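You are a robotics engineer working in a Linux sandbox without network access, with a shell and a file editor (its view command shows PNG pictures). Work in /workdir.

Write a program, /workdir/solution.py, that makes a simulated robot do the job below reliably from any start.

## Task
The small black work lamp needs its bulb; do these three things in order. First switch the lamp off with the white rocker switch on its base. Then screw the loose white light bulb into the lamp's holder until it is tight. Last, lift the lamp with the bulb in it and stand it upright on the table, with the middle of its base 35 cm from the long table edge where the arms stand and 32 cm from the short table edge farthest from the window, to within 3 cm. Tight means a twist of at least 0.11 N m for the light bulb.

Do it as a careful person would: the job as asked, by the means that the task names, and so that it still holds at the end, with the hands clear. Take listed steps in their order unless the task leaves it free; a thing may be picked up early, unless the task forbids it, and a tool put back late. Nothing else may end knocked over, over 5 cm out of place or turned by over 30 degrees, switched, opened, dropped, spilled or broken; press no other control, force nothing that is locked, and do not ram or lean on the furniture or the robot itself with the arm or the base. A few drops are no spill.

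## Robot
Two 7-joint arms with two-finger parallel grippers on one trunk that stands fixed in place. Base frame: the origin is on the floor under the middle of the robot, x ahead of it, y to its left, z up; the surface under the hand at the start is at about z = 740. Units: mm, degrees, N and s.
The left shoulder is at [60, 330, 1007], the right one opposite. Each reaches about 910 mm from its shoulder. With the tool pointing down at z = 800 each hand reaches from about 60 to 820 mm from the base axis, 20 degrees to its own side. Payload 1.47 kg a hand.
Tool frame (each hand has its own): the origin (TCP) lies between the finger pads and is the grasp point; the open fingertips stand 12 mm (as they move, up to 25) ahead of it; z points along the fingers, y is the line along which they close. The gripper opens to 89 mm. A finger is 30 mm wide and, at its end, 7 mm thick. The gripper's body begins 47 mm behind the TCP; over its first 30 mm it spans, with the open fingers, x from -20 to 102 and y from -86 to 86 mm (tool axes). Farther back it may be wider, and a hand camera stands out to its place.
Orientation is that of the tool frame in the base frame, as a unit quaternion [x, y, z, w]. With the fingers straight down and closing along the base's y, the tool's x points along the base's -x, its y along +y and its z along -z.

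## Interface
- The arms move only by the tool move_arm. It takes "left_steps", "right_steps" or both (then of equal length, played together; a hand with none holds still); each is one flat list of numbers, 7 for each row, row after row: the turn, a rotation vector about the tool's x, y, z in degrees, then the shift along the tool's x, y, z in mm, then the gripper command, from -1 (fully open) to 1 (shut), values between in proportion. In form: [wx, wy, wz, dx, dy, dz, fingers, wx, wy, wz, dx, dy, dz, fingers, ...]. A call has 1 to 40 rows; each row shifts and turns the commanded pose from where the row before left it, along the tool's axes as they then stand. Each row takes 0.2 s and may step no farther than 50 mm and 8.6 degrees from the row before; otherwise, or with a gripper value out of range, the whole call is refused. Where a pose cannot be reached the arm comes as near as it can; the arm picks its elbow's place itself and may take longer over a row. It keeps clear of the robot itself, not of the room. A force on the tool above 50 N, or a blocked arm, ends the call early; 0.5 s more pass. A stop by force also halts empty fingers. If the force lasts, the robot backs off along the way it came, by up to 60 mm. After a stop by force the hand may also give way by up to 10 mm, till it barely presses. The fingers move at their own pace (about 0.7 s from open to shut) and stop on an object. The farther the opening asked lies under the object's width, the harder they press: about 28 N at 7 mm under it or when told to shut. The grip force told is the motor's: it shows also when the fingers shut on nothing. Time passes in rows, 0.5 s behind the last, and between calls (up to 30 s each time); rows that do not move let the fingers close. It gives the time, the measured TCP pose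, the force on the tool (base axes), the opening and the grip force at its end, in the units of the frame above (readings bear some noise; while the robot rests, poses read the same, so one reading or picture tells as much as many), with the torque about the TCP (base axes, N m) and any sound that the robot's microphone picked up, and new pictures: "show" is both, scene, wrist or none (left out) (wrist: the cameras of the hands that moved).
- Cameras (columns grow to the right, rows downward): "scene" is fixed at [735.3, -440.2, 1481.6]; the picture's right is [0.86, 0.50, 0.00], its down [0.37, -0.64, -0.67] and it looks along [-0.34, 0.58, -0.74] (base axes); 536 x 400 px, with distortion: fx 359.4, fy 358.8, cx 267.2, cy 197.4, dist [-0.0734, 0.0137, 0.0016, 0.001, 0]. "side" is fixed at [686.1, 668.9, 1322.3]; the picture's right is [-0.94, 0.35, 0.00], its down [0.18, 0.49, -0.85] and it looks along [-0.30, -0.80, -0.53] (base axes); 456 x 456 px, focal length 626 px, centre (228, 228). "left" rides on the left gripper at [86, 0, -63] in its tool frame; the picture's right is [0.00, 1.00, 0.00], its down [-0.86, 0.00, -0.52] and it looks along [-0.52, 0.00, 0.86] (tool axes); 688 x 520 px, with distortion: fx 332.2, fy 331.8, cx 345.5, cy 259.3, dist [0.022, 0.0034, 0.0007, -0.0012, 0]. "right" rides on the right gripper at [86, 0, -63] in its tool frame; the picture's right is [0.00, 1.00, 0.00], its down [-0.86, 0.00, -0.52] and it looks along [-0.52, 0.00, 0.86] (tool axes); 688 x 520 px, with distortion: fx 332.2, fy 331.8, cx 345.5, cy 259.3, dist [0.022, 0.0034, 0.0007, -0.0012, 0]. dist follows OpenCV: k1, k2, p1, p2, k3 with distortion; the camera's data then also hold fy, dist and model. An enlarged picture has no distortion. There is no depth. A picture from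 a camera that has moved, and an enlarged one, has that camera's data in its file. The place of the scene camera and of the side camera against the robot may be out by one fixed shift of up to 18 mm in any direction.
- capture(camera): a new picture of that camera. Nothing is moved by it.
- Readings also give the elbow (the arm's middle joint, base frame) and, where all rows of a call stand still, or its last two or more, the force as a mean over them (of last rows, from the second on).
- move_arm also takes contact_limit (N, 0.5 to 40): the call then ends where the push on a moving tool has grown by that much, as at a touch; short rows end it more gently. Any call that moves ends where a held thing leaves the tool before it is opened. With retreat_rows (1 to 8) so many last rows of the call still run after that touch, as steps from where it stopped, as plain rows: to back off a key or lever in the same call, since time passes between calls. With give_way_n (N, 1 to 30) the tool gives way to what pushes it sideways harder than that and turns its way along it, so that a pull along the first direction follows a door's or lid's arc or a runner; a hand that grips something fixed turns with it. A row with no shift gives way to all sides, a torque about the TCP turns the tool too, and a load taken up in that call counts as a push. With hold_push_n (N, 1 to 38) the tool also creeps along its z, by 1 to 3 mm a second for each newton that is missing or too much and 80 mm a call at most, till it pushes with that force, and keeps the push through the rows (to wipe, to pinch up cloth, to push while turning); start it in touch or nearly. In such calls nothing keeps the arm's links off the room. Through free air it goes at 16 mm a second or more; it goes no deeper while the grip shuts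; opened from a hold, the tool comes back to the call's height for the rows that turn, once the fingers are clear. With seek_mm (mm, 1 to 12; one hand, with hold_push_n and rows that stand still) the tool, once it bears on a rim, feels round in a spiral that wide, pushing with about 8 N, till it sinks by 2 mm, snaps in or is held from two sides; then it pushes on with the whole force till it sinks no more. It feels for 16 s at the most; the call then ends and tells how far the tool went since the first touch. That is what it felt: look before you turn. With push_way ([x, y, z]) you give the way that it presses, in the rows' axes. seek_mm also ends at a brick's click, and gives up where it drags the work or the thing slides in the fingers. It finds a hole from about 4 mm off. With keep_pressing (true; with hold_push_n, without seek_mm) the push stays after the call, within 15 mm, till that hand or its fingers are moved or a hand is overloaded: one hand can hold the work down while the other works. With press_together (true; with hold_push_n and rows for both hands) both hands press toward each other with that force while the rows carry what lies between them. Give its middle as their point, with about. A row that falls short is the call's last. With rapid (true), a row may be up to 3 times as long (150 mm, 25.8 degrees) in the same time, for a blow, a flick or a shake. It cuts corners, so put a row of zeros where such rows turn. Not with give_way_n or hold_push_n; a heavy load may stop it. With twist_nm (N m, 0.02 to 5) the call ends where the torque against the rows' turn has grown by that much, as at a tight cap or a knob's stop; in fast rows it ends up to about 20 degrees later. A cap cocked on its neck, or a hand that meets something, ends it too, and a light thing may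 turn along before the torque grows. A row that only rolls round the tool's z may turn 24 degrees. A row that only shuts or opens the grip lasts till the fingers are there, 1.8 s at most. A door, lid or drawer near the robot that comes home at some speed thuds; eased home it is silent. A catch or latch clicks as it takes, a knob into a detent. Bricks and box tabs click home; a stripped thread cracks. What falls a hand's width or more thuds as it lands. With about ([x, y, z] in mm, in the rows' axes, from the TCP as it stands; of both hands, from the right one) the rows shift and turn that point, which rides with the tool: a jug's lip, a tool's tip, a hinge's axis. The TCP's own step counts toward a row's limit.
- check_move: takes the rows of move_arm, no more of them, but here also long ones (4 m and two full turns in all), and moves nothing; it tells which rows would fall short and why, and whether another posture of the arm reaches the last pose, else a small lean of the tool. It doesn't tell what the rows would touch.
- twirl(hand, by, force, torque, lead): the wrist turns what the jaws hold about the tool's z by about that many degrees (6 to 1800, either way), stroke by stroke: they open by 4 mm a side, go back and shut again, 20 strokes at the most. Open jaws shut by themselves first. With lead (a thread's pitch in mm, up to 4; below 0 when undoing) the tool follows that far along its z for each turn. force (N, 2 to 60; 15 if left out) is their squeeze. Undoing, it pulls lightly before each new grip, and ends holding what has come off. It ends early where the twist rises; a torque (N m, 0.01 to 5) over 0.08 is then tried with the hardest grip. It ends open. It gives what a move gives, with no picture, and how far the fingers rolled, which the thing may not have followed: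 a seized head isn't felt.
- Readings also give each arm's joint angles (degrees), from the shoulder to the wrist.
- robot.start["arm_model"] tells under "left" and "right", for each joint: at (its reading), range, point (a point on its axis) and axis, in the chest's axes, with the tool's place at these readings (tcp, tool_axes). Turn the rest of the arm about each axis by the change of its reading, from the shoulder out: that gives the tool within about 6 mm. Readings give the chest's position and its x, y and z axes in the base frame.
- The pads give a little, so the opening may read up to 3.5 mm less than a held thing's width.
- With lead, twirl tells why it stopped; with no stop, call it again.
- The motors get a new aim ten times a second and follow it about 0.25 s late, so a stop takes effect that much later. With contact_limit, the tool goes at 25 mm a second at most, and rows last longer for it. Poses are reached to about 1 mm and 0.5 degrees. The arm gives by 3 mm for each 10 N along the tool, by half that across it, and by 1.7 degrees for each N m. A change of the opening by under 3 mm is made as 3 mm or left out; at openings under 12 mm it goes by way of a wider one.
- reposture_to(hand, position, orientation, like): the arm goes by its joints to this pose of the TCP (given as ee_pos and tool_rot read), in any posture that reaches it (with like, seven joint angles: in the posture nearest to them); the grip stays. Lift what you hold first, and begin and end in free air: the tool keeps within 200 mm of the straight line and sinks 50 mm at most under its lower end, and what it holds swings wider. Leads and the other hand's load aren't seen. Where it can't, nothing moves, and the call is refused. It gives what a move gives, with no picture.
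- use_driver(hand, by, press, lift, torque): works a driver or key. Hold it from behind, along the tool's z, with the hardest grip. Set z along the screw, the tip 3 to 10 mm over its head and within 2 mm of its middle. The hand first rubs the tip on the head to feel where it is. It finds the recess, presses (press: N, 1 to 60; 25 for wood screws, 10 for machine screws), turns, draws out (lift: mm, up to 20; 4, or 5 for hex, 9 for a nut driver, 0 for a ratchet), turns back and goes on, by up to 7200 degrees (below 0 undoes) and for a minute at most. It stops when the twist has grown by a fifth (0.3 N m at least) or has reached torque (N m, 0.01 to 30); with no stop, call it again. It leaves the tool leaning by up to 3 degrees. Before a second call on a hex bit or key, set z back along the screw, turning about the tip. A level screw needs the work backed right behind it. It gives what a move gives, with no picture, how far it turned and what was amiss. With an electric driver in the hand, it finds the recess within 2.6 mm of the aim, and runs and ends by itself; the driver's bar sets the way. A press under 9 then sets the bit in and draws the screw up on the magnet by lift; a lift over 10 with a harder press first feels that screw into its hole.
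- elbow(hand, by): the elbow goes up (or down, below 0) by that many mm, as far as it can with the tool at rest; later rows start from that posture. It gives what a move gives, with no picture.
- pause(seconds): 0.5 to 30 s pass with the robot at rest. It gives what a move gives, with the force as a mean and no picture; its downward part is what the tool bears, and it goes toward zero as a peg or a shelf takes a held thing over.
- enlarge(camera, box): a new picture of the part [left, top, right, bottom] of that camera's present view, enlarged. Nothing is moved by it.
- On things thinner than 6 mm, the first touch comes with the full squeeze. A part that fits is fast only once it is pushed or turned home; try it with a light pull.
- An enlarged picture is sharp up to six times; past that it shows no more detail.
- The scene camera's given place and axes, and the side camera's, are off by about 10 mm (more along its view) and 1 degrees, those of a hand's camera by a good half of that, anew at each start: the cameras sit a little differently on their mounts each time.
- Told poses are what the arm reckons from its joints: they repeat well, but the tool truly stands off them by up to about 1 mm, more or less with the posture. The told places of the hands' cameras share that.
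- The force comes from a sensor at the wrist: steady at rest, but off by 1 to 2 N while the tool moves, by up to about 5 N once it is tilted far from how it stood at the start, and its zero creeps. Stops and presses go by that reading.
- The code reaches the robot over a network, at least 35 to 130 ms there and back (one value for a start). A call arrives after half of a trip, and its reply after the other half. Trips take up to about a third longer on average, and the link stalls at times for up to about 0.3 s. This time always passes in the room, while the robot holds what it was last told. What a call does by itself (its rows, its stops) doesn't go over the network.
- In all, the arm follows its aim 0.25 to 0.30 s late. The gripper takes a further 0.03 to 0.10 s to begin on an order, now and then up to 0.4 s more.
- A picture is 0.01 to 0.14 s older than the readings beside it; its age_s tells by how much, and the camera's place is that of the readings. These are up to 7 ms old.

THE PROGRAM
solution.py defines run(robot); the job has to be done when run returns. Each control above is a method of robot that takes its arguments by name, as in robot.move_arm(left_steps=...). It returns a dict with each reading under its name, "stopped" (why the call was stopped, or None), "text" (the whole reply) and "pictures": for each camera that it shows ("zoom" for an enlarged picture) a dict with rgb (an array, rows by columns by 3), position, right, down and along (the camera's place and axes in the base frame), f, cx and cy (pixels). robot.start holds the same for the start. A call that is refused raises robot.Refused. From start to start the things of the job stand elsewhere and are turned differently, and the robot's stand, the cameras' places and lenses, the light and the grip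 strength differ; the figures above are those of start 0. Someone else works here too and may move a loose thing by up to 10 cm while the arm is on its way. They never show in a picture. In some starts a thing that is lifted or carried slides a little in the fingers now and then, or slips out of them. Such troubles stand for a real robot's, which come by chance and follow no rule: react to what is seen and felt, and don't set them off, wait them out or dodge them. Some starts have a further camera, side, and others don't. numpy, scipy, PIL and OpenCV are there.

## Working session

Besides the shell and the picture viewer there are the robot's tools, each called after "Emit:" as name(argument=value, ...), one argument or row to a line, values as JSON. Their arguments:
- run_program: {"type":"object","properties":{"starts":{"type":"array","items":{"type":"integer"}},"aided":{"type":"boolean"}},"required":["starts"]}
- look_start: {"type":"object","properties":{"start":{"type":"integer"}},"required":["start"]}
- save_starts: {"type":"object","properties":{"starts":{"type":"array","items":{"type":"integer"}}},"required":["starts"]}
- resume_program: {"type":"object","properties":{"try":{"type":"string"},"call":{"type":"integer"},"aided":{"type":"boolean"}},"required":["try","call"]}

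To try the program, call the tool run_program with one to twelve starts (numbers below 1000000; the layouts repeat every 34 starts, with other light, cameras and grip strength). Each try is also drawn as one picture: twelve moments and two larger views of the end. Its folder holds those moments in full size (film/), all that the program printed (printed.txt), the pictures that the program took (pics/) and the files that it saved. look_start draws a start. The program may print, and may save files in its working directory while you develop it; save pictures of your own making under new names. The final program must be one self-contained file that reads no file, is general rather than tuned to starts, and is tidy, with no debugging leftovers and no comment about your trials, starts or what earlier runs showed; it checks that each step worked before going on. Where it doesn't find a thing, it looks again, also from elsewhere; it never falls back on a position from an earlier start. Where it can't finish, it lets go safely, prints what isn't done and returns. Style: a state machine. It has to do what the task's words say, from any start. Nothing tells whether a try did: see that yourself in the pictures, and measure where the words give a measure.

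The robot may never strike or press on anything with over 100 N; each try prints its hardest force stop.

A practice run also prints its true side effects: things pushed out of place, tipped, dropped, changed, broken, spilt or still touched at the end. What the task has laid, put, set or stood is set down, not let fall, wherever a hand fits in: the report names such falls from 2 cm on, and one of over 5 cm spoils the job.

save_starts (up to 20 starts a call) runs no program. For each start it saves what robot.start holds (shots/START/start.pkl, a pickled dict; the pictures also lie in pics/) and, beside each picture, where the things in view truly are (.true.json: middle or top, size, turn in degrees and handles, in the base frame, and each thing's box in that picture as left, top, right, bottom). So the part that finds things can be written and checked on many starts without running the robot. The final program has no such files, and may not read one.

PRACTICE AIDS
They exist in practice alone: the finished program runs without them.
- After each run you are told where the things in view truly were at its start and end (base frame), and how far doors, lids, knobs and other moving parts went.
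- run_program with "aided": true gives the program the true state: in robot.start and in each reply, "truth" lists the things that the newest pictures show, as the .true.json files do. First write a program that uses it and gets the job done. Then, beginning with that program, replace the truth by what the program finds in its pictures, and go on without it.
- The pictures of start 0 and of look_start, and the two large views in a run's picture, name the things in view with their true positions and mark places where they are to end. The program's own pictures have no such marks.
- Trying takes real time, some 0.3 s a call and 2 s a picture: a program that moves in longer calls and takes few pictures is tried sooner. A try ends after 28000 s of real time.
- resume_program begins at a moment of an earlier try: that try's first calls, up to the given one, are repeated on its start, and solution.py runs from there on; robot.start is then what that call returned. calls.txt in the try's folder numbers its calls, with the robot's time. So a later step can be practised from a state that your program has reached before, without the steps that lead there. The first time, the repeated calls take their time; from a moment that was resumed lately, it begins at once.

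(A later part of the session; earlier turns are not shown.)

```bash
cd /workdir && cat src/h_plan.py src/f_room.py src/c_find.py
```

```text
# ---------------------------------------------------------------- planning

Option = namedtuple("Option", "arm poses detail", defaults=[None])


class Planner:
    """Picks among ways of doing a step and brings a hand there, clear of the room and of the things in `things`."""

    def __init__(self, arms):
        self.arms = arms
        self.room = Room([arm.shoulder for arm in arms])
        self.things = {}
        self.working = set(arms)

    def gaps(self, poses, points):
        """For each pose, how near these points of the tool come to the room, to the things and to the table."""
        found = []
        for k in range(0, len(poses), 100):
            placed = np.array([pose.place(points) for pose in poses[k:k + 100]])
            near = [thing.distance(placed).min(1) for thing in self.things.values()] + [np.full(len(placed), 150.0)]
            found.append([self.room.distance(placed).min(1), np.min(near, axis=0), placed[..., 2].min(1) - TABLE_Z])
        return np.hstack(found)

    def clear(self, poses, points, margins):
        return all(gap.min() >= margin for gap, margin in zip(self.gaps(poses, points), margins))

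    def fits(self, option, points, margins):
        """Whether there is space for an option; beyond its second pose the things count no more, as they are moved."""
        return (self.clear(path(option.poses[:1] + option.poses[:2], 20, 15), points, margins)
                and self.clear(path(option.poses[:1] + option.poses, 20, 15), points, (margins[0], 0, margins[2])))

    def arm_clear(self, arm, postures):
        core = np.array([arm.forearm(joints) for joints in postures[::-2]])
        return np.min([self.room.distance(core), core[..., 2] - TABLE_Z, *(t.distance(core) for t in self.things.values())]) > 60

    def passage(self, arm, joints, poses, points):
        """The postures along a way through free air, or None if it is not clear or not in reach."""
        steps = path(poses, 20, 8)
        ends = self.gaps([poses[0], poses[-1]], points)
        margins = [min(wanted, gap.min() - 2) for wanted, gap in zip((25, 20, 20), ends)]
        postures = self.clear(steps, points, margins) and arm.follow(joints, steps)
        return postures if postures and self.arm_clear(arm, postures) else None

    @staticmethod
    def raised(pose):
        return pose.shifted(max(TABLE_Z + 250 - pose.origin[2], 0) * UP)

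    @staticmethod
    def drawn_in(arm, pose):
        out = (pose.origin - arm.shoulder) * [1, 1, 0]
        return Pose(on_table(arm.shoulder + 420 * unit(out), 310), pose.axes)

    def ways_out(self, arm, pose):
        """Ways from `pose` to the free air in front of the shoulder."""
        back, inward = pose.shifted(-70 * pose.axes[:, 2]), self.drawn_in(arm, pose)
        aside = [pose.shifted(along * pose.axes[:, 0] + 20 * UP) for along in (70, -70)]
        return [[self.raised(pose), inward], [back, self.raised(back), inward], [inward], [pose.shifted(60 * UP), inward],
                *([first, inward] for first in (back, *aside))]

    def way_out(self, arm, joints, pose, points):
        """The first of the ways out that is clear and in reach, and the posture at its end."""
        for way in self.ways_out(arm, pose):
            postures = self.passage(arm, joints, [pose, *way], points)
            if postures:
                return way, postures[-1]
        return None, None

    def can_work(self, option, joints):
        """Whether the arm can go through the option's poses from this posture, and get away afterward."""
        arm, last = option.arm, option.poses[-1]
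        postures = arm.follow(joints, path(option.poses[:1] + option.poses, 20, 8))
        return bool(postures) and self.arm_clear(arm, postures) and any(
            arm.follow(postures[-1], path([last, *way], 20, 8)) for way in self.ways_out(arm, last)[:2])

    def direct_way(self, option, points):
        arm, goal = option.arm, option.poses[0]
        start = arm.pose
        for way in ([goal], [self.raised(start), self.raised(goal), goal]):
            postures = self.passage(arm, arm.joints, [start, *way], points)
            if postures and self.can_work(option, postures[-1]) and self.way_out(arm, postures[-1], goal, points)[0]:
                return way
        return None

    def fresh_way(self, option, points):
        """A posture in free air and the way on from it, planned backward from the work."""
        arm, goal = option.arm, option.poses[0]
        for joints in arm.postures(goal):
            if self.can_work(option, joints):
                way, posture = self.way_out(arm, joints, goal, points)
                if way:
                    return posture, way[::-1] + [goal]
        return None, None

    def withdraw(self, arm, points, step=40.0):
        """Takes a hand to the free air; where no way there is surely clear, it creeps along the roomiest one."""
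        def promise(way):
            steps = path([arm.pose, *way], 20, 8)
            return bool(arm.follow(arm.joints, steps)), np.minimum(self.gaps(steps, points).min(0), 15).mean()

        clear, _ = self.way_out(arm, arm.joints, arm.pose, points)
        if clear:
            arm.go(clear, step)
        else:
            arm.creep(max(self.ways_out(arm, arm.pose), key=promise))

    def park(self, arm):
        if arm in self.working:
            points = np.r_[arm.hand.shape.points, arm.load]
            self.withdraw(arm, points)
            swing = np.sign(arm.shoulder[1]) * 15 - azimuth(arm.pose.origin - arm.shoulder)
            way = [arm.pose.turned(share * swing, arm.shoulder) for share in np.linspace(0, 1, 5)]
            if self.passage(arm, arm.joints, way, points):
                arm.go(way)
            else:
                arm.go_home()
            self.working.remove(arm)

    def travel(self, arm, way, points, step):
        """Goes along `way`, and creeps at its end where that is low enough to meet a thing that was moved."""
        top = max((thing.hull[:, 2].max() for thing in self.things.values()), default=TABLE_Z)
        steps = path([arm.pose, *way], step, 8)
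        low = len(list(itertools.takewhile(lambda pose: pose.place(points)[:, 2].min() < top + 10, steps[::-1])))
        if low < len(steps):
            arm.go(steps[:len(steps) - low], 1.1 * step, 8.5)
        if low:
            arm.creep(steps[-low:])

    def plans(self, options, gripper, margins):
        """The options that can be carried out, each with the posture to take first, if any, and the way to it."""
        clear = (option for option in options if self.fits(option, gripper, margins))
        first = list(itertools.islice(clear, 8))
        direct = ((o, None, self.direct_way(o, np.r_[gripper, o.arm.load])) for o in first)
        fresh = ((o, *self.fresh_way(o, np.r_[gripper, o.arm.load])) for o in itertools.chain(first, clear))
        return ((option, joints, way) for option, joints, way in itertools.chain(direct, fresh) if way)

    def approach(self, options, opening, margins=(10, 4, 6), alone=True, step=40.0):
        """Brings a hand to the first pose of the first option that it can carry out, and gives that option."""
        gripper = Gripper(opening).points
        for option, joints, way in itertools.islice(self.plans(options, gripper, margins), 6):
            arm, points = option.arm, np.r_[gripper, option.arm.load]
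            for other in self.arms:
                if alone and other is not arm:
                    self.park(other)
            self.working.add(arm)
            if joints is not None:
                self.withdraw(arm, points, step)
                arm.change_posture(way.pop(0), joints)
            if not len(arm.load):
                arm.opening = opening
            self.travel(arm, way, points, step)
            if len(option.poses) == 1 or self.can_work(option, arm.joints):
                return option
        raise Trouble("no clear way was found")


def table_edge(views, outward, stretch, span):
    """Points on the table's straight edge that faces about azimuth `outward`, where wood steps down to a darker floor."""
    distances = np.arange(*span, 2.0)
    best = 0.35, None
    for normal in heading(outward + np.arange(-8, 8.1, 0.5)):
        points = distances[:, None, None] * normal + np.linspace(*stretch, 40)[:, None] * np.cross(UP, normal) + TABLE_Z * UP
        votes = 0
        for view in views:
            inner, outer = (view.sample(view.light, points + d * normal, np.nan) for d in (-3, 3))
            step = ndimage.gaussian_filter1d(np.nan_to_num(inner - outer), 1.0, axis=0)
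            wood = (np.abs(view.sample(view.blueness, points - 4 * normal)) < 0.19) & (inner > -0.3)
            votes = votes + (wood & (step > 0.08) & (step == ndimage.maximum_filter1d(step, 7, axis=0)))
        score = np.minimum(ndimage.convolve1d(1.0 * votes, [0.3, 0.7, 1.0, 0.7, 0.3], axis=0), 1).mean(1)
        if score.max() > best[0]:
            first = np.argmax(score > 0.6 * score.max())
            band = slice(max(first - 3, 0), first + 8)
            best = score.max(), np.repeat(points[band].reshape(-1, 3), votes[band].ravel(), axis=0)
    if best[1] is None:
        raise Trouble("an edge of the table was not found")
    return best[1]


def measure_table(views):
    """The lamp's goal, and the azimuth that the short edge away from the window faces."""
    long_edge = table_edge(views, 180, (-150, 200), (-420, -100))
    short_edge = table_edge(views, 90, (-560, -320), (100, 520))

    def residuals(x):
        goal = on_table(x)
        return soften(np.r_[(long_edge - goal) @ heading(x[2] + 90) - FROM_LONG_EDGE,
                            (short_edge - goal) @ heading(x[2]) - FROM_SHORT_EDGE] / 2)

    x = least_squares(residuals, [long_edge[:, 0].mean() + FROM_LONG_EDGE, short_edge[:, 1].mean() - FROM_SHORT_EDGE, 90.0]).x
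    return on_table(x), x[2]


class Room:
    """Distances to the bulky things on the table; space counts as taken until a picture shows it empty."""

    CELL = 6.0
    LOW = np.array([120.0, -620.0, TABLE_Z])

    def __init__(self, shoulders):
        self.levels = self.LOW + self.CELL * np.moveaxis(np.mgrid[:140, :207, :40:2], 0, -1)
        self.ceiling = np.where(np.min([self.span(s) for s in shoulders], axis=0) < 560, TABLE_Z + 140, 2000.0)
        self.views, self.field = deque(maxlen=24), None

    def span(self, point):
        return np.linalg.norm(self.levels[:, :, 0, :2] - point[:2], axis=-1)

    def add(self, view):
        self.views.append(view)
        self.field = None

    def leave_out(self, centre, radius):
        """Takes a thing that is modelled by itself out of the map."""
        self.ceiling[self.span(centre) < radius] = TABLE_Z
        self.field = None

    def heights(self):
        free = np.zeros(self.levels.shape[:3], bool)
        for view in self.views:
            ground = cv2.erode(cv2.medianBlur(view.ground.astype(np.uint8), 5), np.ones((3, 3), np.uint8))
            free |= view.sample(ground.astype(np.float32), self.levels) > 0.9
        airy = ndimage.minimum_filter1d(free, 3, axis=2, origin=-1)
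        z = self.levels[..., 2]
        tops = airy & ~np.pad(airy, ((0, 0), (0, 0), (1, 0)))[:, :, :-1] & (z < TABLE_Z + 140)
        heights = np.maximum(np.where(airy, z, np.inf).min(2), np.where(tops, z, 0).max(2))
        return ndimage.grey_opening(np.minimum(heights, self.ceiling), size=(5, 5))

    def distance(self, points):
        if self.field is None:
            above = TABLE_Z + self.CELL * np.arange(1, 81) > self.heights()[..., None]
            self.field = self.CELL * ndimage.distance_transform_edt(above).astype(np.float32)
        cells = np.moveaxis((points - self.LOW) / self.CELL, -1, 0)
        return ndimage.map_coordinates(self.field, cells, order=1, mode="nearest")


GRID_X, GRID_Y = np.arange(200.0, 900.0, 4.0), np.arange(-500.0, 500.0, 4.0)
GRID = np.stack(np.meshgrid(GRID_X, GRID_Y, [TABLE_Z], indexing="ij"), -1)[:, :, 0]


def lamp_likeness(view, feet, with_bulb):
    """How much the picture looks as if the lamp stood at each of `feet`."""
    near = unit((view.eye - feet) * [1, 1, 0])
    side = np.cross(UP, near)

    def mean(image, spots):
        return np.mean([view.sample(image, feet + a * near + b * side + c * UP) for a, b, c in spots], axis=0)

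    arc = np.radians([-100, -65, -30, 0, 30, 65, 100])
    dark, pale = view.dark, view.pale
    base = mean(dark, [(31 * np.cos(a), 31 * np.sin(a), 13) for a in arc])
    around = mean(dark, [(47 * np.cos(a), 47 * np.sin(a), 0) for a in arc])
    if with_bulb:
        return np.sqrt(np.clip(base - around, 0, 1) * globe_likeness(view, feet + SEATED * UP))
    holder = mean(pale, [(0, -15, 101), (0, 15, 101), (15, 0, 101), (-15, 0, 101), (18, 0, 90), (18, 0, 75), (18, 0, 60)])
    beside = mean(pale, [(0, s * 26, h) for s in (-1, 1) for h in (65, 85, 101)])
    return np.sqrt(np.clip(base - around, 0, 1) * np.clip(holder - beside, 0, 1))


def globe_likeness(view, centres):
    """How much the picture looks as if the bulb's globe were at each of `centres`."""
    sight = unit(centres - view.eye)
    a = unit(np.cross(sight, [0.6, 0.8, 0.0]))
    b = np.cross(sight, a)
    pale = view.pale * ramp(view.light, -0.3, -0.05)

    def ring(radius, count):
        angles = np.arange(count) * 2 * np.pi / count
        return np.array([view.sample(pale, centres + radius * (np.cos(t) * a + np.sin(t) * b)) for t in angles])

    rim = ring(21, 12)
    return np.clip(rim - ring(33, 12), 0, 1).mean(0) * ring(11, 6).mean(0)


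def best_place(maps):
    """The grid cell on which three pictures agree best, each allowed a small camera error, and their mean likeness."""
    agreed = np.sort([ndimage.maximum_filter(m, 5) for m in maps], axis=0)[-3:].mean(0)
    cell = np.unravel_index(np.argmax(agreed + 0.3 * ndimage.gaussian_filter(np.mean(maps, 0), 1.5)), agreed.shape)
    return GRID[cell], agreed[cell]
```

```bash
cd /workdir && cat cal.py && cat harness.py && cat dg.py && python dg.py 027 | head -40; ls runs
```

```text
# offline calibration replay
import sys,pickle,glob; from S import *
def sightings(d):
    F=pickle.load(open(d+'/fits.pkl','rb')); P=pickle.load(open(d+'/pics.pkl','rb')); out=[]
    for f in F:
        p=P[f['pic']]
        if f['shape']=='L' and f['sup']>0.6: out.append(dict(f,side=int(p['src']=='right'),eye=np.array(p['position']),axes=unit(np.array([p['right'],p['down'],p['along']]))))
    return out
def predicted(s,mount):
    eye=s['eye']+mount[:3]@s['axes']; ax=turn(mount[3:])@s['axes']; return eye+Pose(*s['rel']).place(LAMP.marks)@ax
if __name__=='__main__':
    S_=sightings(sys.argv[1]); usual=np.array([4,4,10,.008,.008,.008])
    for side in (0,1):
        ss=[s for s in S_ if s['side']==side and s['truth']][:int(sys.argv[2])]
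        def res(x): return np.r_[x*0.3,np.ravel([(predicted(s,x*usual)-on_table(s['truth']['centre'])-LAMP.marks) for s in ss])]
        x=least_squares(res,np.zeros(6)).x; print('side',side,'mount',(x*usual)[:3].round(1),np.degrees((x*usual)[3:]).round(2))
        for s in ss: print(' ',s['state'],s['pic'],'az%.0f'%azimuth(-s['axes'][2]),'right%.0f'%azimuth(s['axes'][0]),np.round(s['rel'][0]),(predicted(s,x*usual)-on_table(s['truth']['centre'])-LAMP.marks).round(1).ravel(),'raw',(predicted(s,0*usual)-on_table(s['truth']['centre'])-LAMP.marks).round(1).ravel())


# ======== development harness (not part of the final program)
import resource as _res, pickle as _pk, time as _time, traceback as _tb
_LOG=open('log.txt','w'); _PICS=[]; _FITS=[]; _T={}; _L={}; _S={}
def _f(x,n=1):
    return '['+' '.join(f'{v:.{n}f}' for v in np.ravel(x))+']'
def _log(*a): _LOG.write(" ".join(map(str,a))+"\n"); _LOG.flush()
class _Proxy:
    def __init__(s,r): s._r=r; s.start=r.start; s.Refused=r.Refused; s.n=0; s._truth(r.start)
    def _truth(s,r):
        t=r.get('truth')
        if isinstance(t,dict): t=t.get('things',t)
        for x in t or []:
            old=_L.get(x['name']); _T[x['name']]=x; _L.setdefault(x['name'],x)
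            if x['name'] in('work lamp','light bulb') and (old is None or np.linalg.norm(np.subtract(old['centre'],x['centre']))>1.5 or old['tilt']!=x['tilt'] or abs(old['yaw']-x['yaw'])>3): _L[x['name']]=x; _log('  TRUTH',x['name'],x['centre'],'yaw',x['yaw'],'tilt',x['tilt'])
            if x['name']=='lamp switch' and (old is None or old['now']!=x['now']): _L[x['name']]=x; _log('  TRUTH switch',x['now'])
            if x['name'] not in('work lamp','light bulb','lamp cord','lamp switch') and old and 'centre' in x and np.linalg.norm(np.subtract(old['centre'],x['centre']))>3 and x['name'] not in('memory stick','memory module'): _L[x['name']]=x; _log('  TRUTH other',x['name'],old['centre'],x['centre'])
    def __getattr__(s,name):
        def f(**kw):
            s.n+=1
            try: r=_inject(s._r,name,kw) or getattr(s._r,name)(**kw)
            except s._r.Refused as e: _log('  REFUSED',name,str(e)[:300],name[0]=='r' and (_f(kw['position']),_f(kw['like'],0))); raise
            h='left' if 'left_steps' in kw or kw.get('hand')=='left' or kw.get('camera')=='left' else 'right' if name!='pause' else _S.get('h','right')
            _S['h']=h
            if name not in('capture','enlarge'):
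                n=len(kw.get(h+'_steps',[]))//7
                _log(f" c{s.n} {name[:5]} {h[0]} n{n}",*(f'{k[:5]}={v:.2f}' for k,v in kw.items() if k in('contact_limit','twist_nm')),f"t{r['clock']:.0f}",_f(r[h+'_ee_pos']),'F'+_f(r[h+'_force']),'T'+_f(r[h+'_ft_torque'],3),f"w{r[h+'_width']}",'q'+_f(r[h+'_joint angles'],0),('STOP '+r['stopped'][:110]) if r['stopped'] else '',*[f'{k}={v}' for k,v in r.items() if 'sound' in k or 'hear' in k])
            s._truth(r)
            for c,p in r.get('pictures',{}).items():
                q={k:v for k,v in p.items() if k!='rgb'}; q['png']=cv2.imencode('.jpg',p['rgb'][...,::-1],[cv2.IMWRITE_JPEG_QUALITY,97])[1]
                _PICS.append(dict(q,cam=c,src=h,call=s.n,truth=dict(_T),state=_S.get('state'),mounts=[a.mount.copy() for a in _S['job'].arms],hand=(r.get(h+'_ee_pos'),r.get(h+'_tool_rot'),r.get(h+'_width'))))
            return r
        return f
def _hook(cls,name,after):
    g=getattr(cls,name)
    def f(self,*a,**k):
        r=g(self,*a,**k); after(self,r,*a); return r
    f.__name__=name; setattr(cls,name,f)
import os as _os
try: _START=int(_os.getcwd().split('start')[-1])
except ValueError: _START=0
_MODE=_START//1000
_DONE=set()
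def _once(k):
    if k in _DONE: return False
    _DONE.add(k); _log('!! INJECT',k); return True
def _inject(r,name,kw):
    st=_S.get('state'); j=_S.get('job')
    if name!='move_arm' or not j or not j.arm: return
    key=j.arm.side+'_steps'; rows=kw.get(key)
    if not rows: return
    n={(1,'pick_bulb'):1,(2,'insert_bulb'):3,(9,'pick_bulb'):3,(5,'lift_lamp'):5,(6,'carry_lamp'):6}.get((_MODE,st))
    if n and (j.held_bulb or j.held_lamp) and len(rows)>=7*n and _once('slip'):
        r.move_arm(**{key:rows[:7*n]}); a=np.radians(_START*47.0); _MODE in(1,2,9) and r.move_arm(**{key:[8*np.cos(a),8*np.sin(a),0,0,0,0,1.0]*4}); r.move_arm(**{key:[0]*6+[-0.9]}); out=r.move_arm(**{key:[0]*6+[1.0]})
        out['stopped']='injected: the held thing left the tool'; return out
    if _MODE==7 and st=='insert_bulb' and kw.get('contact_limit')==6 and _once('miss'):
        r.move_arm(**{key:[0,0,0,0,9,0,1.0]})
def _fake(j,name):
    def sh(what,v):
        for w in what: j.planner.things[w].pose=j.planner.things[w].pose.shifted(np.r_[v,0]); j.planner.things[w].sightings=[]
    if _MODE==3 and name=='press_switch' and _once('lamp moved'): j.sight.expect('lamp',j.sight.lamp.pose.shifted(np.array([-50,30,0])))
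    if _MODE==3 and name=='pick_bulb' and _once('bulb moved'): sh(['bulb'],[-40,-30])
    if _MODE==4 and name=='insert_bulb' and _once('slide'):
        o,a=j.held_bulb; j.held_bulb=Pose(o+[5,0,-8],turn([0,0.25,0])@a); j.sight.expect('lamp',j.sight.lamp.pose.shifted(np.array([-45,-25,0])))
    if _MODE==8 and name=='reach_bulb' and _once('moved1'): j.sight.expect_assembled(j.foot+[-30,-25,0],INSERTED)
    if _MODE==8 and name=='lift_lamp' and _once('moved2'): j.sight.expect_assembled(j.foot+[-60,10,0],SEATED)
def _state(name):
    g=getattr(Job,name)
    def f(self):
        _S['state']=name; _fake(self,name); _log('==',name,'cpu%.0f'%_time.process_time(),'mem%d'%(_res.getrusage(0).ru_maxrss/1024)); return g(self)
    f.__name__=name; setattr(Job,name,f)
for _n in [n for n in vars(Job) if n in _STATES]: _state(_n)
def _fitlog(s,r,*a):
    _log('  fit','LAMP' if s.shape is LAMP else 'BULB',_f(s.pose.origin),'ax'+_f(np.degrees(s.pose.axes[:2,2])),'sup%.2f/%d'%(s.support,s.count),'pic',len(_PICS)-1)
    t=_T.get('work lamp' if s.shape is LAMP else 'light bulb'); _FITS.append(dict(shape='L' if s.shape is LAMP else 'B',state=_S.get('state'),rel=tuple(s.relative),pose=tuple(s.pose),truth=t,pic=len(_PICS)-1,sup=s.support,cam=s.view.camera()))
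    _PICS[-1].setdefault('fits',[]).append((s.trace(s.pose)[1],s.found))
_hook(Fit,'__init__',_fitlog)
_hook(Planner,'can_work',lambda s,r,o,j:not r and np.array_equal(j,o.arm.joints) and _log('!! awkward',o.arm.side,_f(np.degrees(j),0)))
_hook(Arm,'go_home',lambda s,r:_log('!! home',s.side))
_hook(Planner,'way_out',lambda s,r,arm,j,pose,pts:r[0] is None and pose.gap(arm.pose)[0]<1e-6 and _log('!! no way out',arm.side))
_hook(Sight,'measure_lamp',lambda s,r,arm:_log('  obs lamp',_f(s.lamp.pose.origin),'mount',_f(arm.mount[:3])))
_hook(Job,'screw_bulb',lambda s,r:_log('  screwed %.0f'%s.screwed))
_hook(Job,'study_lamp',lambda s,r:_log('  goal',_f(s.goal),'unwind %.0f'%(s.unwound_yaws[0]-s.sight.yaw)))
_bp=best_place
def best_place(m):
    r=_bp(m); _log('  place',_f(r[0]),'%.2f'%r[1]); return r
_hook(Planner,'approach',lambda s,r,*a:_log('  option',r.arm.side,'lean%.0f side%.0f cam%.0f'%(np.degrees(np.arccos(np.clip(-r.poses[0].axes[2,2],-1,1))),azimuth(-r.poses[0].axes[:,2])%360,azimuth(r.poses[0].axes[:,0])%360),r.detail and _f(r.detail,0),'gaps',_f(np.min(s.gaps(r.poses,Gripper(r.arm.opening).points),axis=1),0),'cpu%.0f'%_time.process_time()))
_hook(Sight,'measure_assembled',lambda s,r,*a:_log('  height %.1f'%r[1]))
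_rr=read_rocker
def read_rocker(fits):
    r=_rr(fits); _log('  rocker',r and _f(r,2)); return r
_print=print
def print(*a): _print(*a); _log('!!',*a)
def run(robot):
    import os; _log('cwd',os.getcwd(),[k for k in robot.start if 'left' not in k and 'right' not in k])
    job=Job(_Proxy(robot)); _S['job']=job
    try: job.run()
    except Exception: _log(_tb.format_exc()); print(_tb.format_exc()[-400:])
    finally:
        _pk.dump(_FITS,open('fits.pkl','wb')); _pk.dump(_PICS,open('pics.pkl','wb'))
        np.save('heights.npy',job.planner.room.heights())
# digest of runs: python dg.py RUN
import sys,glob,re,pickle,numpy as np
for d in sorted(sum([glob.glob(f'runs/{r}_start*') for r in sys.argv[1:]],[]),key=lambda d:(d[:8],int(d.split('start')[1]))):
    try: L=open(d+'/log.txt').read().split('\n')
    except FileNotFoundError: print(d,'no log'); continue
    s=int(d.split('start')[1]); st=None; sup={}; out=[]; lampyaw=bulbyaw=None; rel0=None; rel=None; strokes=0; scr=''; H=[]; rock=[]; fmax=0; places=[]; tilt=0; unw=[]; lp=None; walk0=None; walk=None; y0=None; dy=None; carries=0
    for l in L:
        if l.startswith('=='):
            st=l.split()[1]
            if st=='reach_bulb' and rel0 is None and lampyaw is not None: rel0=bulbyaw-lampyaw; walk0=lp; y0=lampyaw
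            if st=='inspect_lamp' and walk is None and walk0 is not None: walk=np.linalg.norm((lp-walk0)[:2]); dy=(lampyaw-y0+180)%360-180
            carries+=st=='carry_lamp'
        m=re.match(r'  fit (\w)\w+ .*sup([\d.]+)/',l)
        if m: k=st[:3]+m[1]; sup[k]=min(sup.get(k,1),float(m[2]))
        m=re.match(r'  TRUTH (work lamp|light bulb) (\[.*\]) yaw (\S+) tilt (\S+)',l)
        if m:
            if m[1]=='work lamp': lampyaw=float(m[3]); lp=np.array(eval(m[2])); tilt=max(tilt,float(m[4]))
            else: bulbyaw=float(m[3])
        if l.startswith('  screwed'): strokes+=1; scr=l.split()[1]
        if l.startswith('  height'): H.append(float(l.split()[1]))
        if l.startswith('  rocker'): rock.append(l.split()[-1].strip(']'))
        if l.startswith('  place'): places.append(l.split()[-1][1:])
        if l.startswith('  goal'): unw.append(l.split()[-1])
        if l.startswith('!!') and 'job is done' not in l or 'TRUTH other' in l or 'Traceback' in l: out.append(l[:110])
        m=re.search(r' F\[([^\]]*)\]',l)
        if m: fmax=max(fmax,np.linalg.norm([float(x) for x in m[1].split()]))
    if rel0 is not None: rel=720-(bulbyaw-lampyaw-rel0+180)%360+180
    low=sorted(sup.items(),key=lambda kv:kv[1])[:2]
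    print(f'{d[5:8]} {s}(L{s%34}) str{strokes}/{scr} rel{rel} H{H and H[-1]} walk{walk if walk is None else round(walk)}/{dy} tilt{tilt:.0f} unw',*unw,f'car{carries} rock',*rock,'like',*places[:4],'low',*[f'{k}{v}' for k,v in low],f'F{fmax:.0f}')
    for o in out: print('     ',o)
027 10213(L13) str18/730 rel721.0 H153.8 walk1/-5.0 tilt1 unw -182 car6 rock -1.07 0.27 0.27 0.45 0.48 like .86 .15 .96 .86 low finB0.31 griB0.7 F15
027 10215(L15) str8/723 rel713.0 H154.2 walk3/-6.0 tilt1 unw -101 car4 rock -0.53 0.46 0.41 0.30 like .84 .26 .96 .75 low finB0.16 carL0.67 F11
      !! awkward left [29 57 22 43 -30 99 -36]
027 10223(L23) str12/718 rel710.0 H154.1 walk4/-7.0 tilt1 unw -171 car7 rock -1.36 0.22 0.26 0.34 0.24 like .91 .33 .94 .82 low finB0.32 carL0.64 F10
027 10226(L26) str18/722 rel719.0 H153.5 walk0/0.0 tilt1 unw -125 car4 rock -1.08 0.39 0.42 0.44 like .69 .16 .95 .83 low finB0.39 griB0.73 F14
027 10227(L27) str12/719 rel714.0 H154.1 walk2/-3.0 tilt1 unw 60 car5 rock -0.84 0.38 0.29 0.25 like .89 .27 .98 .76 low finB0.2 griL0.74 F14
027 10228(L28) str18/723 rel715.0 H153.6 walk4/-8.0 tilt1 unw -41 car3 rock -0.83 0.36 0.44 0.30 like .60 .20 .93 .85 low finB0.35 lifB0.77 F14
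027 10229(L29) str0/ relNone H[] walkNone/None tilt0 unw -31 -30 -31 -33 -32 -32 -33 -33 -33 -33 -33 -32 car0 rock -1.14 -0.32 -1.15 1.18 1.15 1.18 1.24 1.26 1.24 1.25 1.29 1.25 1.25 like .83 .25 .92 .84 low finB0.19 stuL0.79 F44
      !! press_switch: the left hand did not get there (out of reach)
      !! press_switch: the left hand did not get there (out of reach)
      !! press_switch: the left hand did not get there (out of reach)
      !! press_switch: the right hand did not get there (out of reach)
      !! press_switch: the left hand did not get there (out of reach)
      !! press_switch: the left hand did not get there (out of reach)
      !! press_switch: the left hand did not get there (out of reach)
      !! press_switch: the right hand did not get there (out of reach)
      !! press_switch: the left hand did not get there (out of reach)
      !! press_switch: the right hand did not get there (out of reach)
      !! press_switch: the right hand did not get there (out of reach)
      !! press_switch: the right hand did not get there (out of reach)
      !! Not done: switching the lamp off, screwing the bulb in, standing the lamp at its place.
027 10231(L31) str0/ relNone H[] walkNone/None tilt0 unw 150 150 150 150 150 150 150 150 150 150 150 150 car0 rock -0.77 -0.82 -0.81 -0.83 -0.81 -0.83 -0.86 -0.83 -0.84 -0.81 -0.79 -0.80 like .94 .19 .95 .81 low finB0.15 preL0.7 F2
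      !! press_switch: the lamp has moved
      !! press_switch: the lamp has moved
      !! press_switch: the lamp has moved
      !! press_switch: the lamp has moved
      !! press_switch: the lamp has moved
      !! press_switch: the lamp has moved
      !! press_switch: the lamp has moved
      !! press_switch: the lamp has moved
      !! press_switch: the lamp has moved
      !! press_switch: the lamp has moved
      !! press_switch: the lamp has moved
      !! press_switch: the lamp has moved
      !! Not done: switching the lamp off, screwing the bulb in, standing the lamp at its place.
003_start0
004_start3
005_start3
006_start3
007_start3
008_start3
009_start0
010_start3
011_start3
012_start13
012_start2
012_start23
012_start27
012_start5
012_start8
013_start3
014_start3
015_start3
016_start13
016_start3
016_start8
017_start8
018_start13
018_start18
018_start21
018_start31
019_start47
019_start49
019_start57
019_start60
019_start61
019_start62
020_start102
020_start104
020_start106
020_start109
020_start113
020_start116
020_start118
020_start121
020_start131
020_start132
020_start134
020_start135
021_start104
021_start106
021_start118
021_start121
022_start205
022_start210
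022_start211
022_start214
022_start215
022_start218
022_start221
022_start224
023_start218
024_start1023
024_start2009
024_start3001
024_start4005
024_start5010
024_start6006
024_start7002
024_start9000
025_start1023
025_start1101
025_start1202
025_start2009
025_start2108
025_start4005
025_start6006
025_start9003
026_start10007
026_start20001
026_start2009
026_start2108
026_start30012
026_start6006
026_start8014
026_start9003
027_start10213
027_start10215
027_start10223
027_start10226
027_start10227
027_start10228
027_start10229
027_start10231
```

```bash
cd /workdir && cat lg.py ps.py; python lg.py 027 10229 | head -70
```

```text
import sys,glob,re
d=sorted(glob.glob(f'runs/{sys.argv[1]}_start{sys.argv[2]}'))[0]
o=sys.argv[3] if len(sys.argv)>3 else ''
L=open(glob.glob(d+'/**/log.txt',recursive=True)[0]).read().split('\n')
if len(sys.argv)>4: L=eval('L['+sys.argv[4]+']')
for l in L:
    if 'c' not in o and l.startswith(' c') and not('STOP' in l and 's' in o): continue
    if 'q' not in o: l=re.sub(r' q\[[^\]]*\]','',l)
    if 't' not in o: l=re.sub(r' T\[\S+ \S+ ',' Tz[',l)
    print(l[:200])
import glob,re,sys,numpy as np
for d in sorted(glob.glob(sys.argv[1]+'/log.txt')):
    L=open(d).read().split('\n'); yaw=None
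    for i,l in enumerate(L):
        m=re.match(r'  rocker \[(\S+)',l)
        if m: yaw=float(m[1])
        if l.startswith('== press_switch'):
            seg=[]
            for k in L[i+1:]:
                if k.startswith('=='): break
                seg.append(k)
            opt=[k for k in seg if 'option' in k]; p=[n for n,k in enumerate(seg) if ' pause ' in k]
            if not p: continue
            F=[np.array(re.search(r'F\[(.*?)\]',k)[1].split(),float) for k in seg[p[0]:] if k.startswith(' c')]
            F=np.array(F)-F[0]; k=F[:,2].argmax(); a=np.radians(yaw)
            print(d[5:-8],opt[-1][9:40],'yaw%.0f'%yaw,'n%d'%len(F),'Fz%.1f'%F[k,2],'out%.1f'%-(F[k,0]*np.cos(a)+F[k,1]*np.sin(a)),'side%.1f'%(-F[k,0]*np.sin(a)+F[k,1]*np.cos(a)),'click' if any('click' in k for k in seg) else '--')
cwd /workdir/runs/027_start10229 ['stopped', 'text', 'clock', 'chest position', 'chest axes', 'truth', 'pictures', 'arm_model']
  TRUTH switch 10.0
  TRUTH work lamp [688.0, -26.0, 790.0] yaw -81.0 tilt 0
  TRUTH light bulb [600.0, 0.0, 792.0] yaw -90.0 tilt 0
== survey cpu0 mem138
  option left lean15 side360 cam180 None gaps [188 150 320] cpu1
  option right lean15 side360 cam180 None gaps [192 150 320] cpu1
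  option left lean8 side180 cam180 None gaps [169 150 321] cpu1
  option right lean8 side180 cam180 None gaps [253 150 321] cpu2
  option left lean25 side180 cam180 None gaps [245 150 318] cpu2
  option right lean25 side180 cam180 None gaps [248 150 318] cpu3
  place [688.0 -32.0 740.0] 0.83
  place [752.0 296.0 740.0] 0.25
== study_lamp cpu3 mem294
  option right lean9 side185 cam185 None gaps [52 72 154] cpu4
  fit LAMP [691.8 -28.7 742.9] ax[-0.0 0.3] sup0.85/203 pic 7
  obs lamp [693.6 -27.7 740.0] mount [-0.0 -0.5 3.4]
  option right lean9 side255 cam255 None gaps [22 72 154] cpu6
  fit LAMP [690.6 -22.1 739.6] ax[-0.1 0.3] sup0.90/204 pic 9
  obs lamp [688.1 -27.1 740.0] mount [0.8 -4.5 -0.3]
  option left lean9 side185 cam185 None gaps [52 72 154] cpu9
  fit LAMP [694.9 -27.3 737.8] ax[-0.4 0.1] sup0.81/204 pic 11
  obs lamp [688.1 -27.1 740.0] mount [0.4 -2.5 -5.9]
  option left lean19 side204 cam280 None gaps [61 69 135] cpu12
  fit LAMP [689.8 -25.9 739.9] ax[-0.2 -0.0] sup0.93/204 pic 13
  obs lamp [688.3 -26.3 740.0] mount [1.3 -2.4 -6.0]
  rocker [189.00 -1.14]
  goal [629.0 14.5 740.0] unwind -31
== find_bulb cpu15 mem326
  place [600.0 -4.0 740.0] 0.92
  place [648.0 -28.0 740.0] 0.84
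  option left lean9 side225 cam225 None gaps [161 113 199] cpu17
  fit BULB [600.4 -0.4 818.1] ax[0.1 0.0] sup0.91/121 pic 15
  fit BULB [625.1 18.5 777.7] ax[-56.9 2.1] sup0.26/122 pic 15
== press_switch cpu17 mem326
  option left lean50 side230 cam300 None gaps [61 7 20] cpu19
  fit LAMP [689.0 -25.6 740.3] ax[-0.4 -0.6] sup0.90/212 pic 16
  obs lamp [688.3 -26.3 740.0] mount [1.6 -2.3 -6.1]
  TRUTH switch 9.9
  TRUTH switch 9.8
  TRUTH switch 9.6
  TRUTH switch 9.4
  TRUTH switch 9.3
  TRUTH switch 9.2
  TRUTH switch 10.0
== check_switch cpu21 mem327
  option left lean19 side204 cam280 None gaps [61 68 135] cpu22
  fit LAMP [688.7 -26.1 739.9] ax[-0.0 0.0] sup0.94/203 pic 18
  obs lamp [688.6 -26.2 740.0] mount [1.6 -2.3 -6.1]
  rocker [189.00 -0.32]
== press_switch cpu25 mem327
  option left lean50 side230 cam300 None gaps [61 7 20] cpu27
  fit LAMP [688.3 -25.6 740.3] ax[-0.2 -0.5] sup0.91/212 pic 19
  obs lamp [688.4 -26.2 740.0] mount [1.4 -2.5 -6.1]
  TRUTH switch 9.9
  TRUTH switch 9.8
  TRUTH switch 9.6
  TRUTH switch 9.5
  TRUTH switch 9.4
  TRUTH switch 9.3
  TRUTH switch 9.2
  TRUTH switch 9.1
  TRUTH switch 10.0
!! press_switch: the left hand did not get there (out of reach)
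== recover cpu29 mem353
== survey cpu30 mem353
  option left lean5 side360 cam180 None gaps [218 150 322] cpu30
  option right lean5 side360 cam180 None gaps [217 150 322] cpu30
  option left lean14 side180 cam180 None gaps [259 150 320] cpu31
  option right lean14 side180 cam180 None gaps [262 150 320] cpu33Traceback (most recent call last):
  File "/workdir/lg.py", line 10, in <module>
    print(l[:200])
    ~~~~~^^^^^^^^^
BrokenPipeError: [Errno 32] Broken pipe
```

```bash
cd /workdir && python lg.py 027 10229 ct 2>/dev/null | awk '/== press_switch/{n++} n>=1 && n<=3' | grep -v "^  fit\|obs\|option left lean[0-9] \|option right" | cut -c1-150 | head -75; python ps.py 'runs/02[2-7]*' | head -50
```

```text
== press_switch cpu17 mem326
 c34 move_ l n8 t64 [600.9 -68.3 888.8] F[-0.7 0.1 -0.3] T[0.010 -0.100 -0.070] w0.0 
 c35 move_ l n6 conta=12.00 t66 [611.9 -72.6 872.0] F[-0.3 0.1 -0.1] T[-0.010 -0.040 -0.050] w0.0 
  option left lean50 side230 cam300 None gaps [61 7 20] cpu19
 c37 move_ l n19 conta=12.00 t72 [643.5 -33.5 795.5] F[-0.7 0.1 -0.2] T[0.010 -0.080 -0.070] w0.0 
 c38 move_ l n1 t73 [644.2 -36.0 794.5] F[-0.8 0.1 -0.2] T[0.010 -0.090 -0.080] w0.0 
 c39 move_ l n1 t73 [643.2 -34.7 794.5] F[-0.9 -0.4 -0.1] T[0.050 -0.100 -0.060] w0.0 
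 c40 pause l n0 t74 [643.3 -34.9 794.5] F[-0.9 -0.2 0.0] T[0.030 -0.090 -0.070] w0.0 
 c41 move_ l n3 t76 [643.2 -34.7 793.4] F[-0.7 0.1 -0.1] T[0.010 -0.080 -0.080] w0.0 
 c42 move_ l n3 t77 [643.1 -34.7 791.2] F[-0.9 0.0 0.0] T[0.000 -0.080 -0.080] w0.0 
 c43 move_ l n3 t78 [643.9 -35.7 789.3] F[-0.7 0.0 -0.3] T[0.030 -0.100 -0.070] w0.0 
 c44 move_ l n3 t79 [643.9 -35.3 787.2] F[-0.8 0.2 -0.2] T[0.000 -0.100 -0.090] w0.0 
 c45 move_ l n3 t81 [643.6 -35.7 786.4] F[-1.2 0.6 1.5] T[0.010 -0.100 -0.080] w0.0 
  TRUTH switch 9.9
 c46 move_ l n3 t82 [644.0 -35.6 785.7] F[-2.2 1.2 3.6] T[0.040 -0.150 -0.100] w0.0 
  TRUTH switch 9.8
 c47 move_ l n3 t83 [643.7 -35.7 785.1] F[-3.6 1.9 6.3] T[0.070 -0.140 -0.070] w0.0 
  TRUTH switch 9.6
 c48 move_ l n3 t84 [644.4 -36.1 784.7] F[-5.0 2.6 8.5] T[0.100 -0.150 -0.050] w0.0 
  TRUTH switch 9.4
 c49 move_ l n3 t86 [644.5 -36.1 784.6] F[-6.1 3.3 11.5] T[0.100 -0.120 -0.030] w0.0 
  TRUTH switch 9.3
 c50 move_ l n3 t87 [644.6 -36.3 784.5] F[-7.8 3.9 14.3] T[0.150 -0.170 -0.010] w0.0 
  TRUTH switch 9.2
 c51 move_ l n8 t89 [612.0 -71.8 864.3] F[-0.8 0.1 -0.2] T[0.010 -0.090 -0.080] w0.0 
  TRUTH switch 10.0
== check_switch cpu21 mem327
 c52 move_ l n5 t92 [652.7 -83.1 904.2] F[-0.3 0.1 0.0] T[0.000 -0.040 -0.010] w88.9 
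  option left lean19 side204 cam280 None gaps [61 68 135] cpu22
  rocker [189.00 -0.32]
== press_switch cpu25 mem327
 c55 move_ l n3 t98 [627.5 -77.1 884.4] F[-0.5 0.2 -0.5] T[0.010 -0.090 -0.050] w0.0 
 c56 move_ l n5 conta=12.00 t100 [612.9 -72.5 873.2] F[-0.9 0.4 -0.5] T[0.010 -0.120 -0.110] w0.0 
  option left lean50 side230 cam300 None gaps [61 7 20] cpu27
 c58 move_ l n19 conta=12.00 t106 [644.0 -34.2 794.8] F[-1.1 0.3 -0.2] T[0.000 -0.130 -0.120] w0.0 
 c59 pause l n0 t107 [643.9 -34.5 795.2] F[-1.1 0.3 -0.3] T[-0.010 -0.130 -0.130] w0.0 
 c60 move_ l n3 t108 [643.7 -34.7 792.8] F[-0.8 -0.1 -0.3] T[0.050 -0.110 -0.070] w0.0 
 c61 move_ l n3 t109 [643.8 -34.7 792.1] F[-0.9 0.1 -0.4] T[0.030 -0.120 -0.090] w0.0 
 c62 move_ l n3 t111 [643.8 -34.4 790.0] F[-1.1 0.2 -0.3] T[0.020 -0.130 -0.120] w0.0 
 c63 move_ l n3 t112 [644.1 -35.1 788.0] F[-0.6 0.0 -0.3] T[0.030 -0.090 -0.060] w0.0 
 c64 move_ l n3 t113 [644.2 -35.1 786.6] F[-0.7 0.1 0.9] T[0.030 -0.080 -0.040] w0.0 
  TRUTH switch 9.9
 c65 move_ l n3 t114 [644.1 -35.0 785.9] F[-1.9 0.8 3.6] T[0.050 -0.090 -0.040] w0.0 
  TRUTH switch 9.8
 c66 move_ l n3 t116 [644.0 -35.0 785.2] F[-3.4 1.5 6.2] T[0.070 -0.090 -0.010] w0.0 
  TRUTH switch 9.6
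 c67 move_ l n3 t117 [644.9 -35.9 784.9] F[-2.6 1.2 7.1] T[0.050 -0.120 -0.030] w0.0 
  TRUTH switch 9.5
 c68 move_ l n3 t118 [644.9 -35.9 784.5] F[-5.3 2.6 9.7] T[0.090 -0.100 -0.020] w0.0 
  TRUTH switch 9.4
 c69 move_ l n3 t119 [645.1 -36.1 784.4] F[-6.7 3.3 12.2] T[0.140 -0.140 0.000] w0.0 
  TRUTH switch 9.3
 c70 move_ l n3 t120 [645.0 -36.2 784.3] F[-7.5 4.9 15.0] T[0.170 -0.160 0.010] w0.0 
  TRUTH switch 9.2
 c71 move_ l n3 t122 [645.5 -36.6 784.2] F[-8.4 5.8 17.9] T[0.170 -0.150 0.050] w0.0 
 c72 move_ l n3 t123 [645.4 -36.6 784.1] F[-9.0 5.8 20.5] T[0.160 -0.200 0.020] w0.0 
  TRUTH switch 9.1
 c73 move_ l n3 t124 [646.0 -36.9 784.2] F[-10.8 6.5 23.4] T[0.220 -0.240 0.040] w0.0 
 c74 move_ l n3 t125 [646.0 -37.0 784.1] F[-12.7 7.7 26.6] T[0.240 -0.250 0.040] w0.0 
 c75 move_ l n8 t128 [612.9 -72.6 855.6] F[-0.6 0.3 -0.8] T[0.050 -0.130 -0.070] w0.0 
  TRUTH switch 10.0
!! press_switch: the left hand did not get there (out of reach)
== recover cpu29 mem353
 c76 move_ l n11 t130 [399.8 83.9 1049.0] F[-1.4 0.1 0.0] T[0.000 -0.130 -0.130] w0.0 
 c77 move_ l n13 t134 [464.6 438.6 1051.7] F[-0.1 -0.2 -0.3] T[0.030 0.000 -0.010] w0.0 
== survey cpu30 mem353
 c78 move_ l n21 t138 [291.0 199.8 1073.7] F[-0.1 0.1 -0.1] T[0.000 0.000 0.000] w88.9 
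 c80 move_ r n2 t140 [466.2 -437.2 1050.2] F[0.5 -0.1 -0.5] T[0.020 0.050 0.010] w88.9 
 c81 repos r n0 t147 [425.9 -122.6 1050.0] F[0.4 0.5 0.0] T[-0.060 0.030 0.000] w88.9 
 c82 move_ r n5 t148 [290.1 -201.2 1074.1] F[0.5 0.3 0.1] T[-0.040 0.060 0.010] w88.9 
 c84 move_ l n3 t151 [400.9 240.2 1074.9] F[-0.3 0.3 -0.3] T[-0.030 -0.070 -0.020] w88.9 
  option left lean14 side180 cam180 None gaps [259 150 320] cpu31
 c86 move_ r n3 t153 [399.2 -240.8 1075.7] F[0.5 -0.3 0.3] T[0.040 0.070 0.010] w88.9 
 c88 move_ l n4 t156 [479.9 149.8 1075.2] F[-0.4 -0.1 -0.1] T[0.020 -0.060 0.000] w88.9 
  option left lean22 side180 cam180 None gaps [235 150 318] cpu34
024_start1023 left lean20 side170 cam37 None  yaw201 n8 Fz6.3 out-1.9 side-1.2 click
024_start2009 left lean20 side170 cam217 None yaw200 n8 Fz4.6 out-1.1 side-0.9 click
024_start3001 right lean20 side240 cam287 Non yaw271 n8 Fz3.7 out-0.0 side0.2 click
024_start4005 left lean50 side190 cam280 None yaw98 n9 Fz4.4 out-1.0 side0.4 click
024_start5010 left lean20 side130 cam357 None yaw182 n10 Fz8.4 out-2.6 side-0.3 click
024_start6006 left lean20 side170 cam303 None yaw111 n9 Fz5.4 out-1.8 side2.2 click
024_start7002 left lean20 side90 cam137 None  yaw132 n7 Fz2.4 out-1.3 side0.7 click
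024_start9000 left lean20 side190 cam323 None yaw159 n8 Fz3.4 out0.9 side-0.4 click
025_start1023 left lean20 side170 cam217 None yaw200 n9 Fz7.4 out-1.0 side-0.9 click
025_start1101 right lean40 side240 cam138 Non yaw340 n9 Fz3.9 out-0.9 side-0.8 click
025_start1202 left lean20 side130 cam357 None yaw180 n9 Fz7.9 out-3.3 side-1.0 click
025_start2009 left lean20 side170 cam37 None  yaw200 n8 Fz4.4 out-1.5 side-0.8 click
025_start2108 left lean20 side300 cam2 None g yaw21 n8 Fz3.3 out1.3 side0.6 click
025_start4005 left lean50 side190 cam280 None yaw98 n9 Fz6.9 out-1.5 side1.8 click
025_start6006 left lean20 side170 cam303 None yaw112 n9 Fz5.0 out-1.5 side-0.1 click
025_start9003 left lean50 side190 cam280 None yaw96 n8 Fz4.3 out-0.5 side0.5 click
026_start10007 left lean20 side260 cam127 None yaw324 n8 Fz2.5 out0.1 side1.4 click
026_start20001 right lean20 side240 cam287 Non yaw270 n9 Fz5.7 out-0.1 side-0.2 click
026_start2009 left lean20 side170 cam217 None yaw200 n8 Fz5.5 out-1.8 side-2.0 click
026_start2108 left lean20 side300 cam2 None g yaw21 n7 Fz2.3 out0.2 side0.5 click
026_start30012 left lean20 side190 cam323 None yaw160 n7 Fz2.1 out-0.4 side-0.1 click
026_start6006 left lean20 side170 cam303 None yaw112 n9 Fz4.4 out-0.8 side1.6 click
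026_start8014 left lean20 side190 cam143 None yaw160 n7 Fz2.0 out-0.5 side-0.0 click
026_start9003 left lean50 side190 cam280 None yaw96 n9 Fz5.0 out-0.6 side0.8 click
027_start10213 right lean40 side240 cam138 Non yaw340 n10 Fz5.3 out1.5 side-1.2 click
027_start10215 left lean50 side170 cam260 None yaw259 n9 Fz3.6 out0.8 side-1.2 click
027_start10223 right lean40 side240 cam138 Non yaw329 n11 Fz7.9 out0.6 side-3.1 click
027_start10226 right lean20 side210 cam272 Non yaw283 n11 Fz8.0 out-1.5 side-4.0 click
027_start10227 left lean50 side190 cam280 None yaw98 n10 Fz7.3 out-1.3 side2.4 click
027_start10228 right lean50 side270 cam180 Non yaw199 n10 Fz7.7 out-3.2 side-0.0 click
027_start10229 left lean50 side230 cam300 None yaw189 n12 Fz14.3 out-6.2 side-5.1 --
027_start10229 left lean50 side230 cam300 None yaw189 n17 Fz26.9 out-10.3 side-9.1 --
027_start10229 left lean50 side230 cam300 None yaw188 n20 Fz33.1 out-12.3 side-10.3 click
027_start10229 left lean50 side230 cam300 None yaw189 n20 Fz35.1 out-14.7 side-11.9 --
027_start10229 right lean50 side230 cam300 Non yaw191 n20 Fz35.6 out-18.2 side2.4 --
027_start10229 left lean50 side230 cam300 None yaw190 n20 Fz34.1 out-15.0 side-13.4 --
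027_start10229 left lean50 side230 cam300 None yaw190 n20 Fz34.0 out-14.4 side-13.2 --
027_start10229 left lean50 side230 cam287 None yaw191 n20 Fz38.8 out-13.7 side-14.6 --
027_start10229 right lean30 side280 cam203 Non yaw191 n20 Fz36.5 out-21.5 side6.8 --
027_start10229 left lean50 side230 cam287 None yaw191 n20 Fz34.5 out-10.7 side-10.3 --
027_start10229 right lean30 side270 cam207 Non yaw191 n20 Fz34.2 out-12.7 side2.5 --
027_start10229 right lean30 side280 cam203 Non yaw191 n20 Fz33.1 out-12.0 side3.5 --
027_start10229 right lean30 side270 cam193 Non yaw190 n20 Fz31.4 out-11.4 side3.9 --
```

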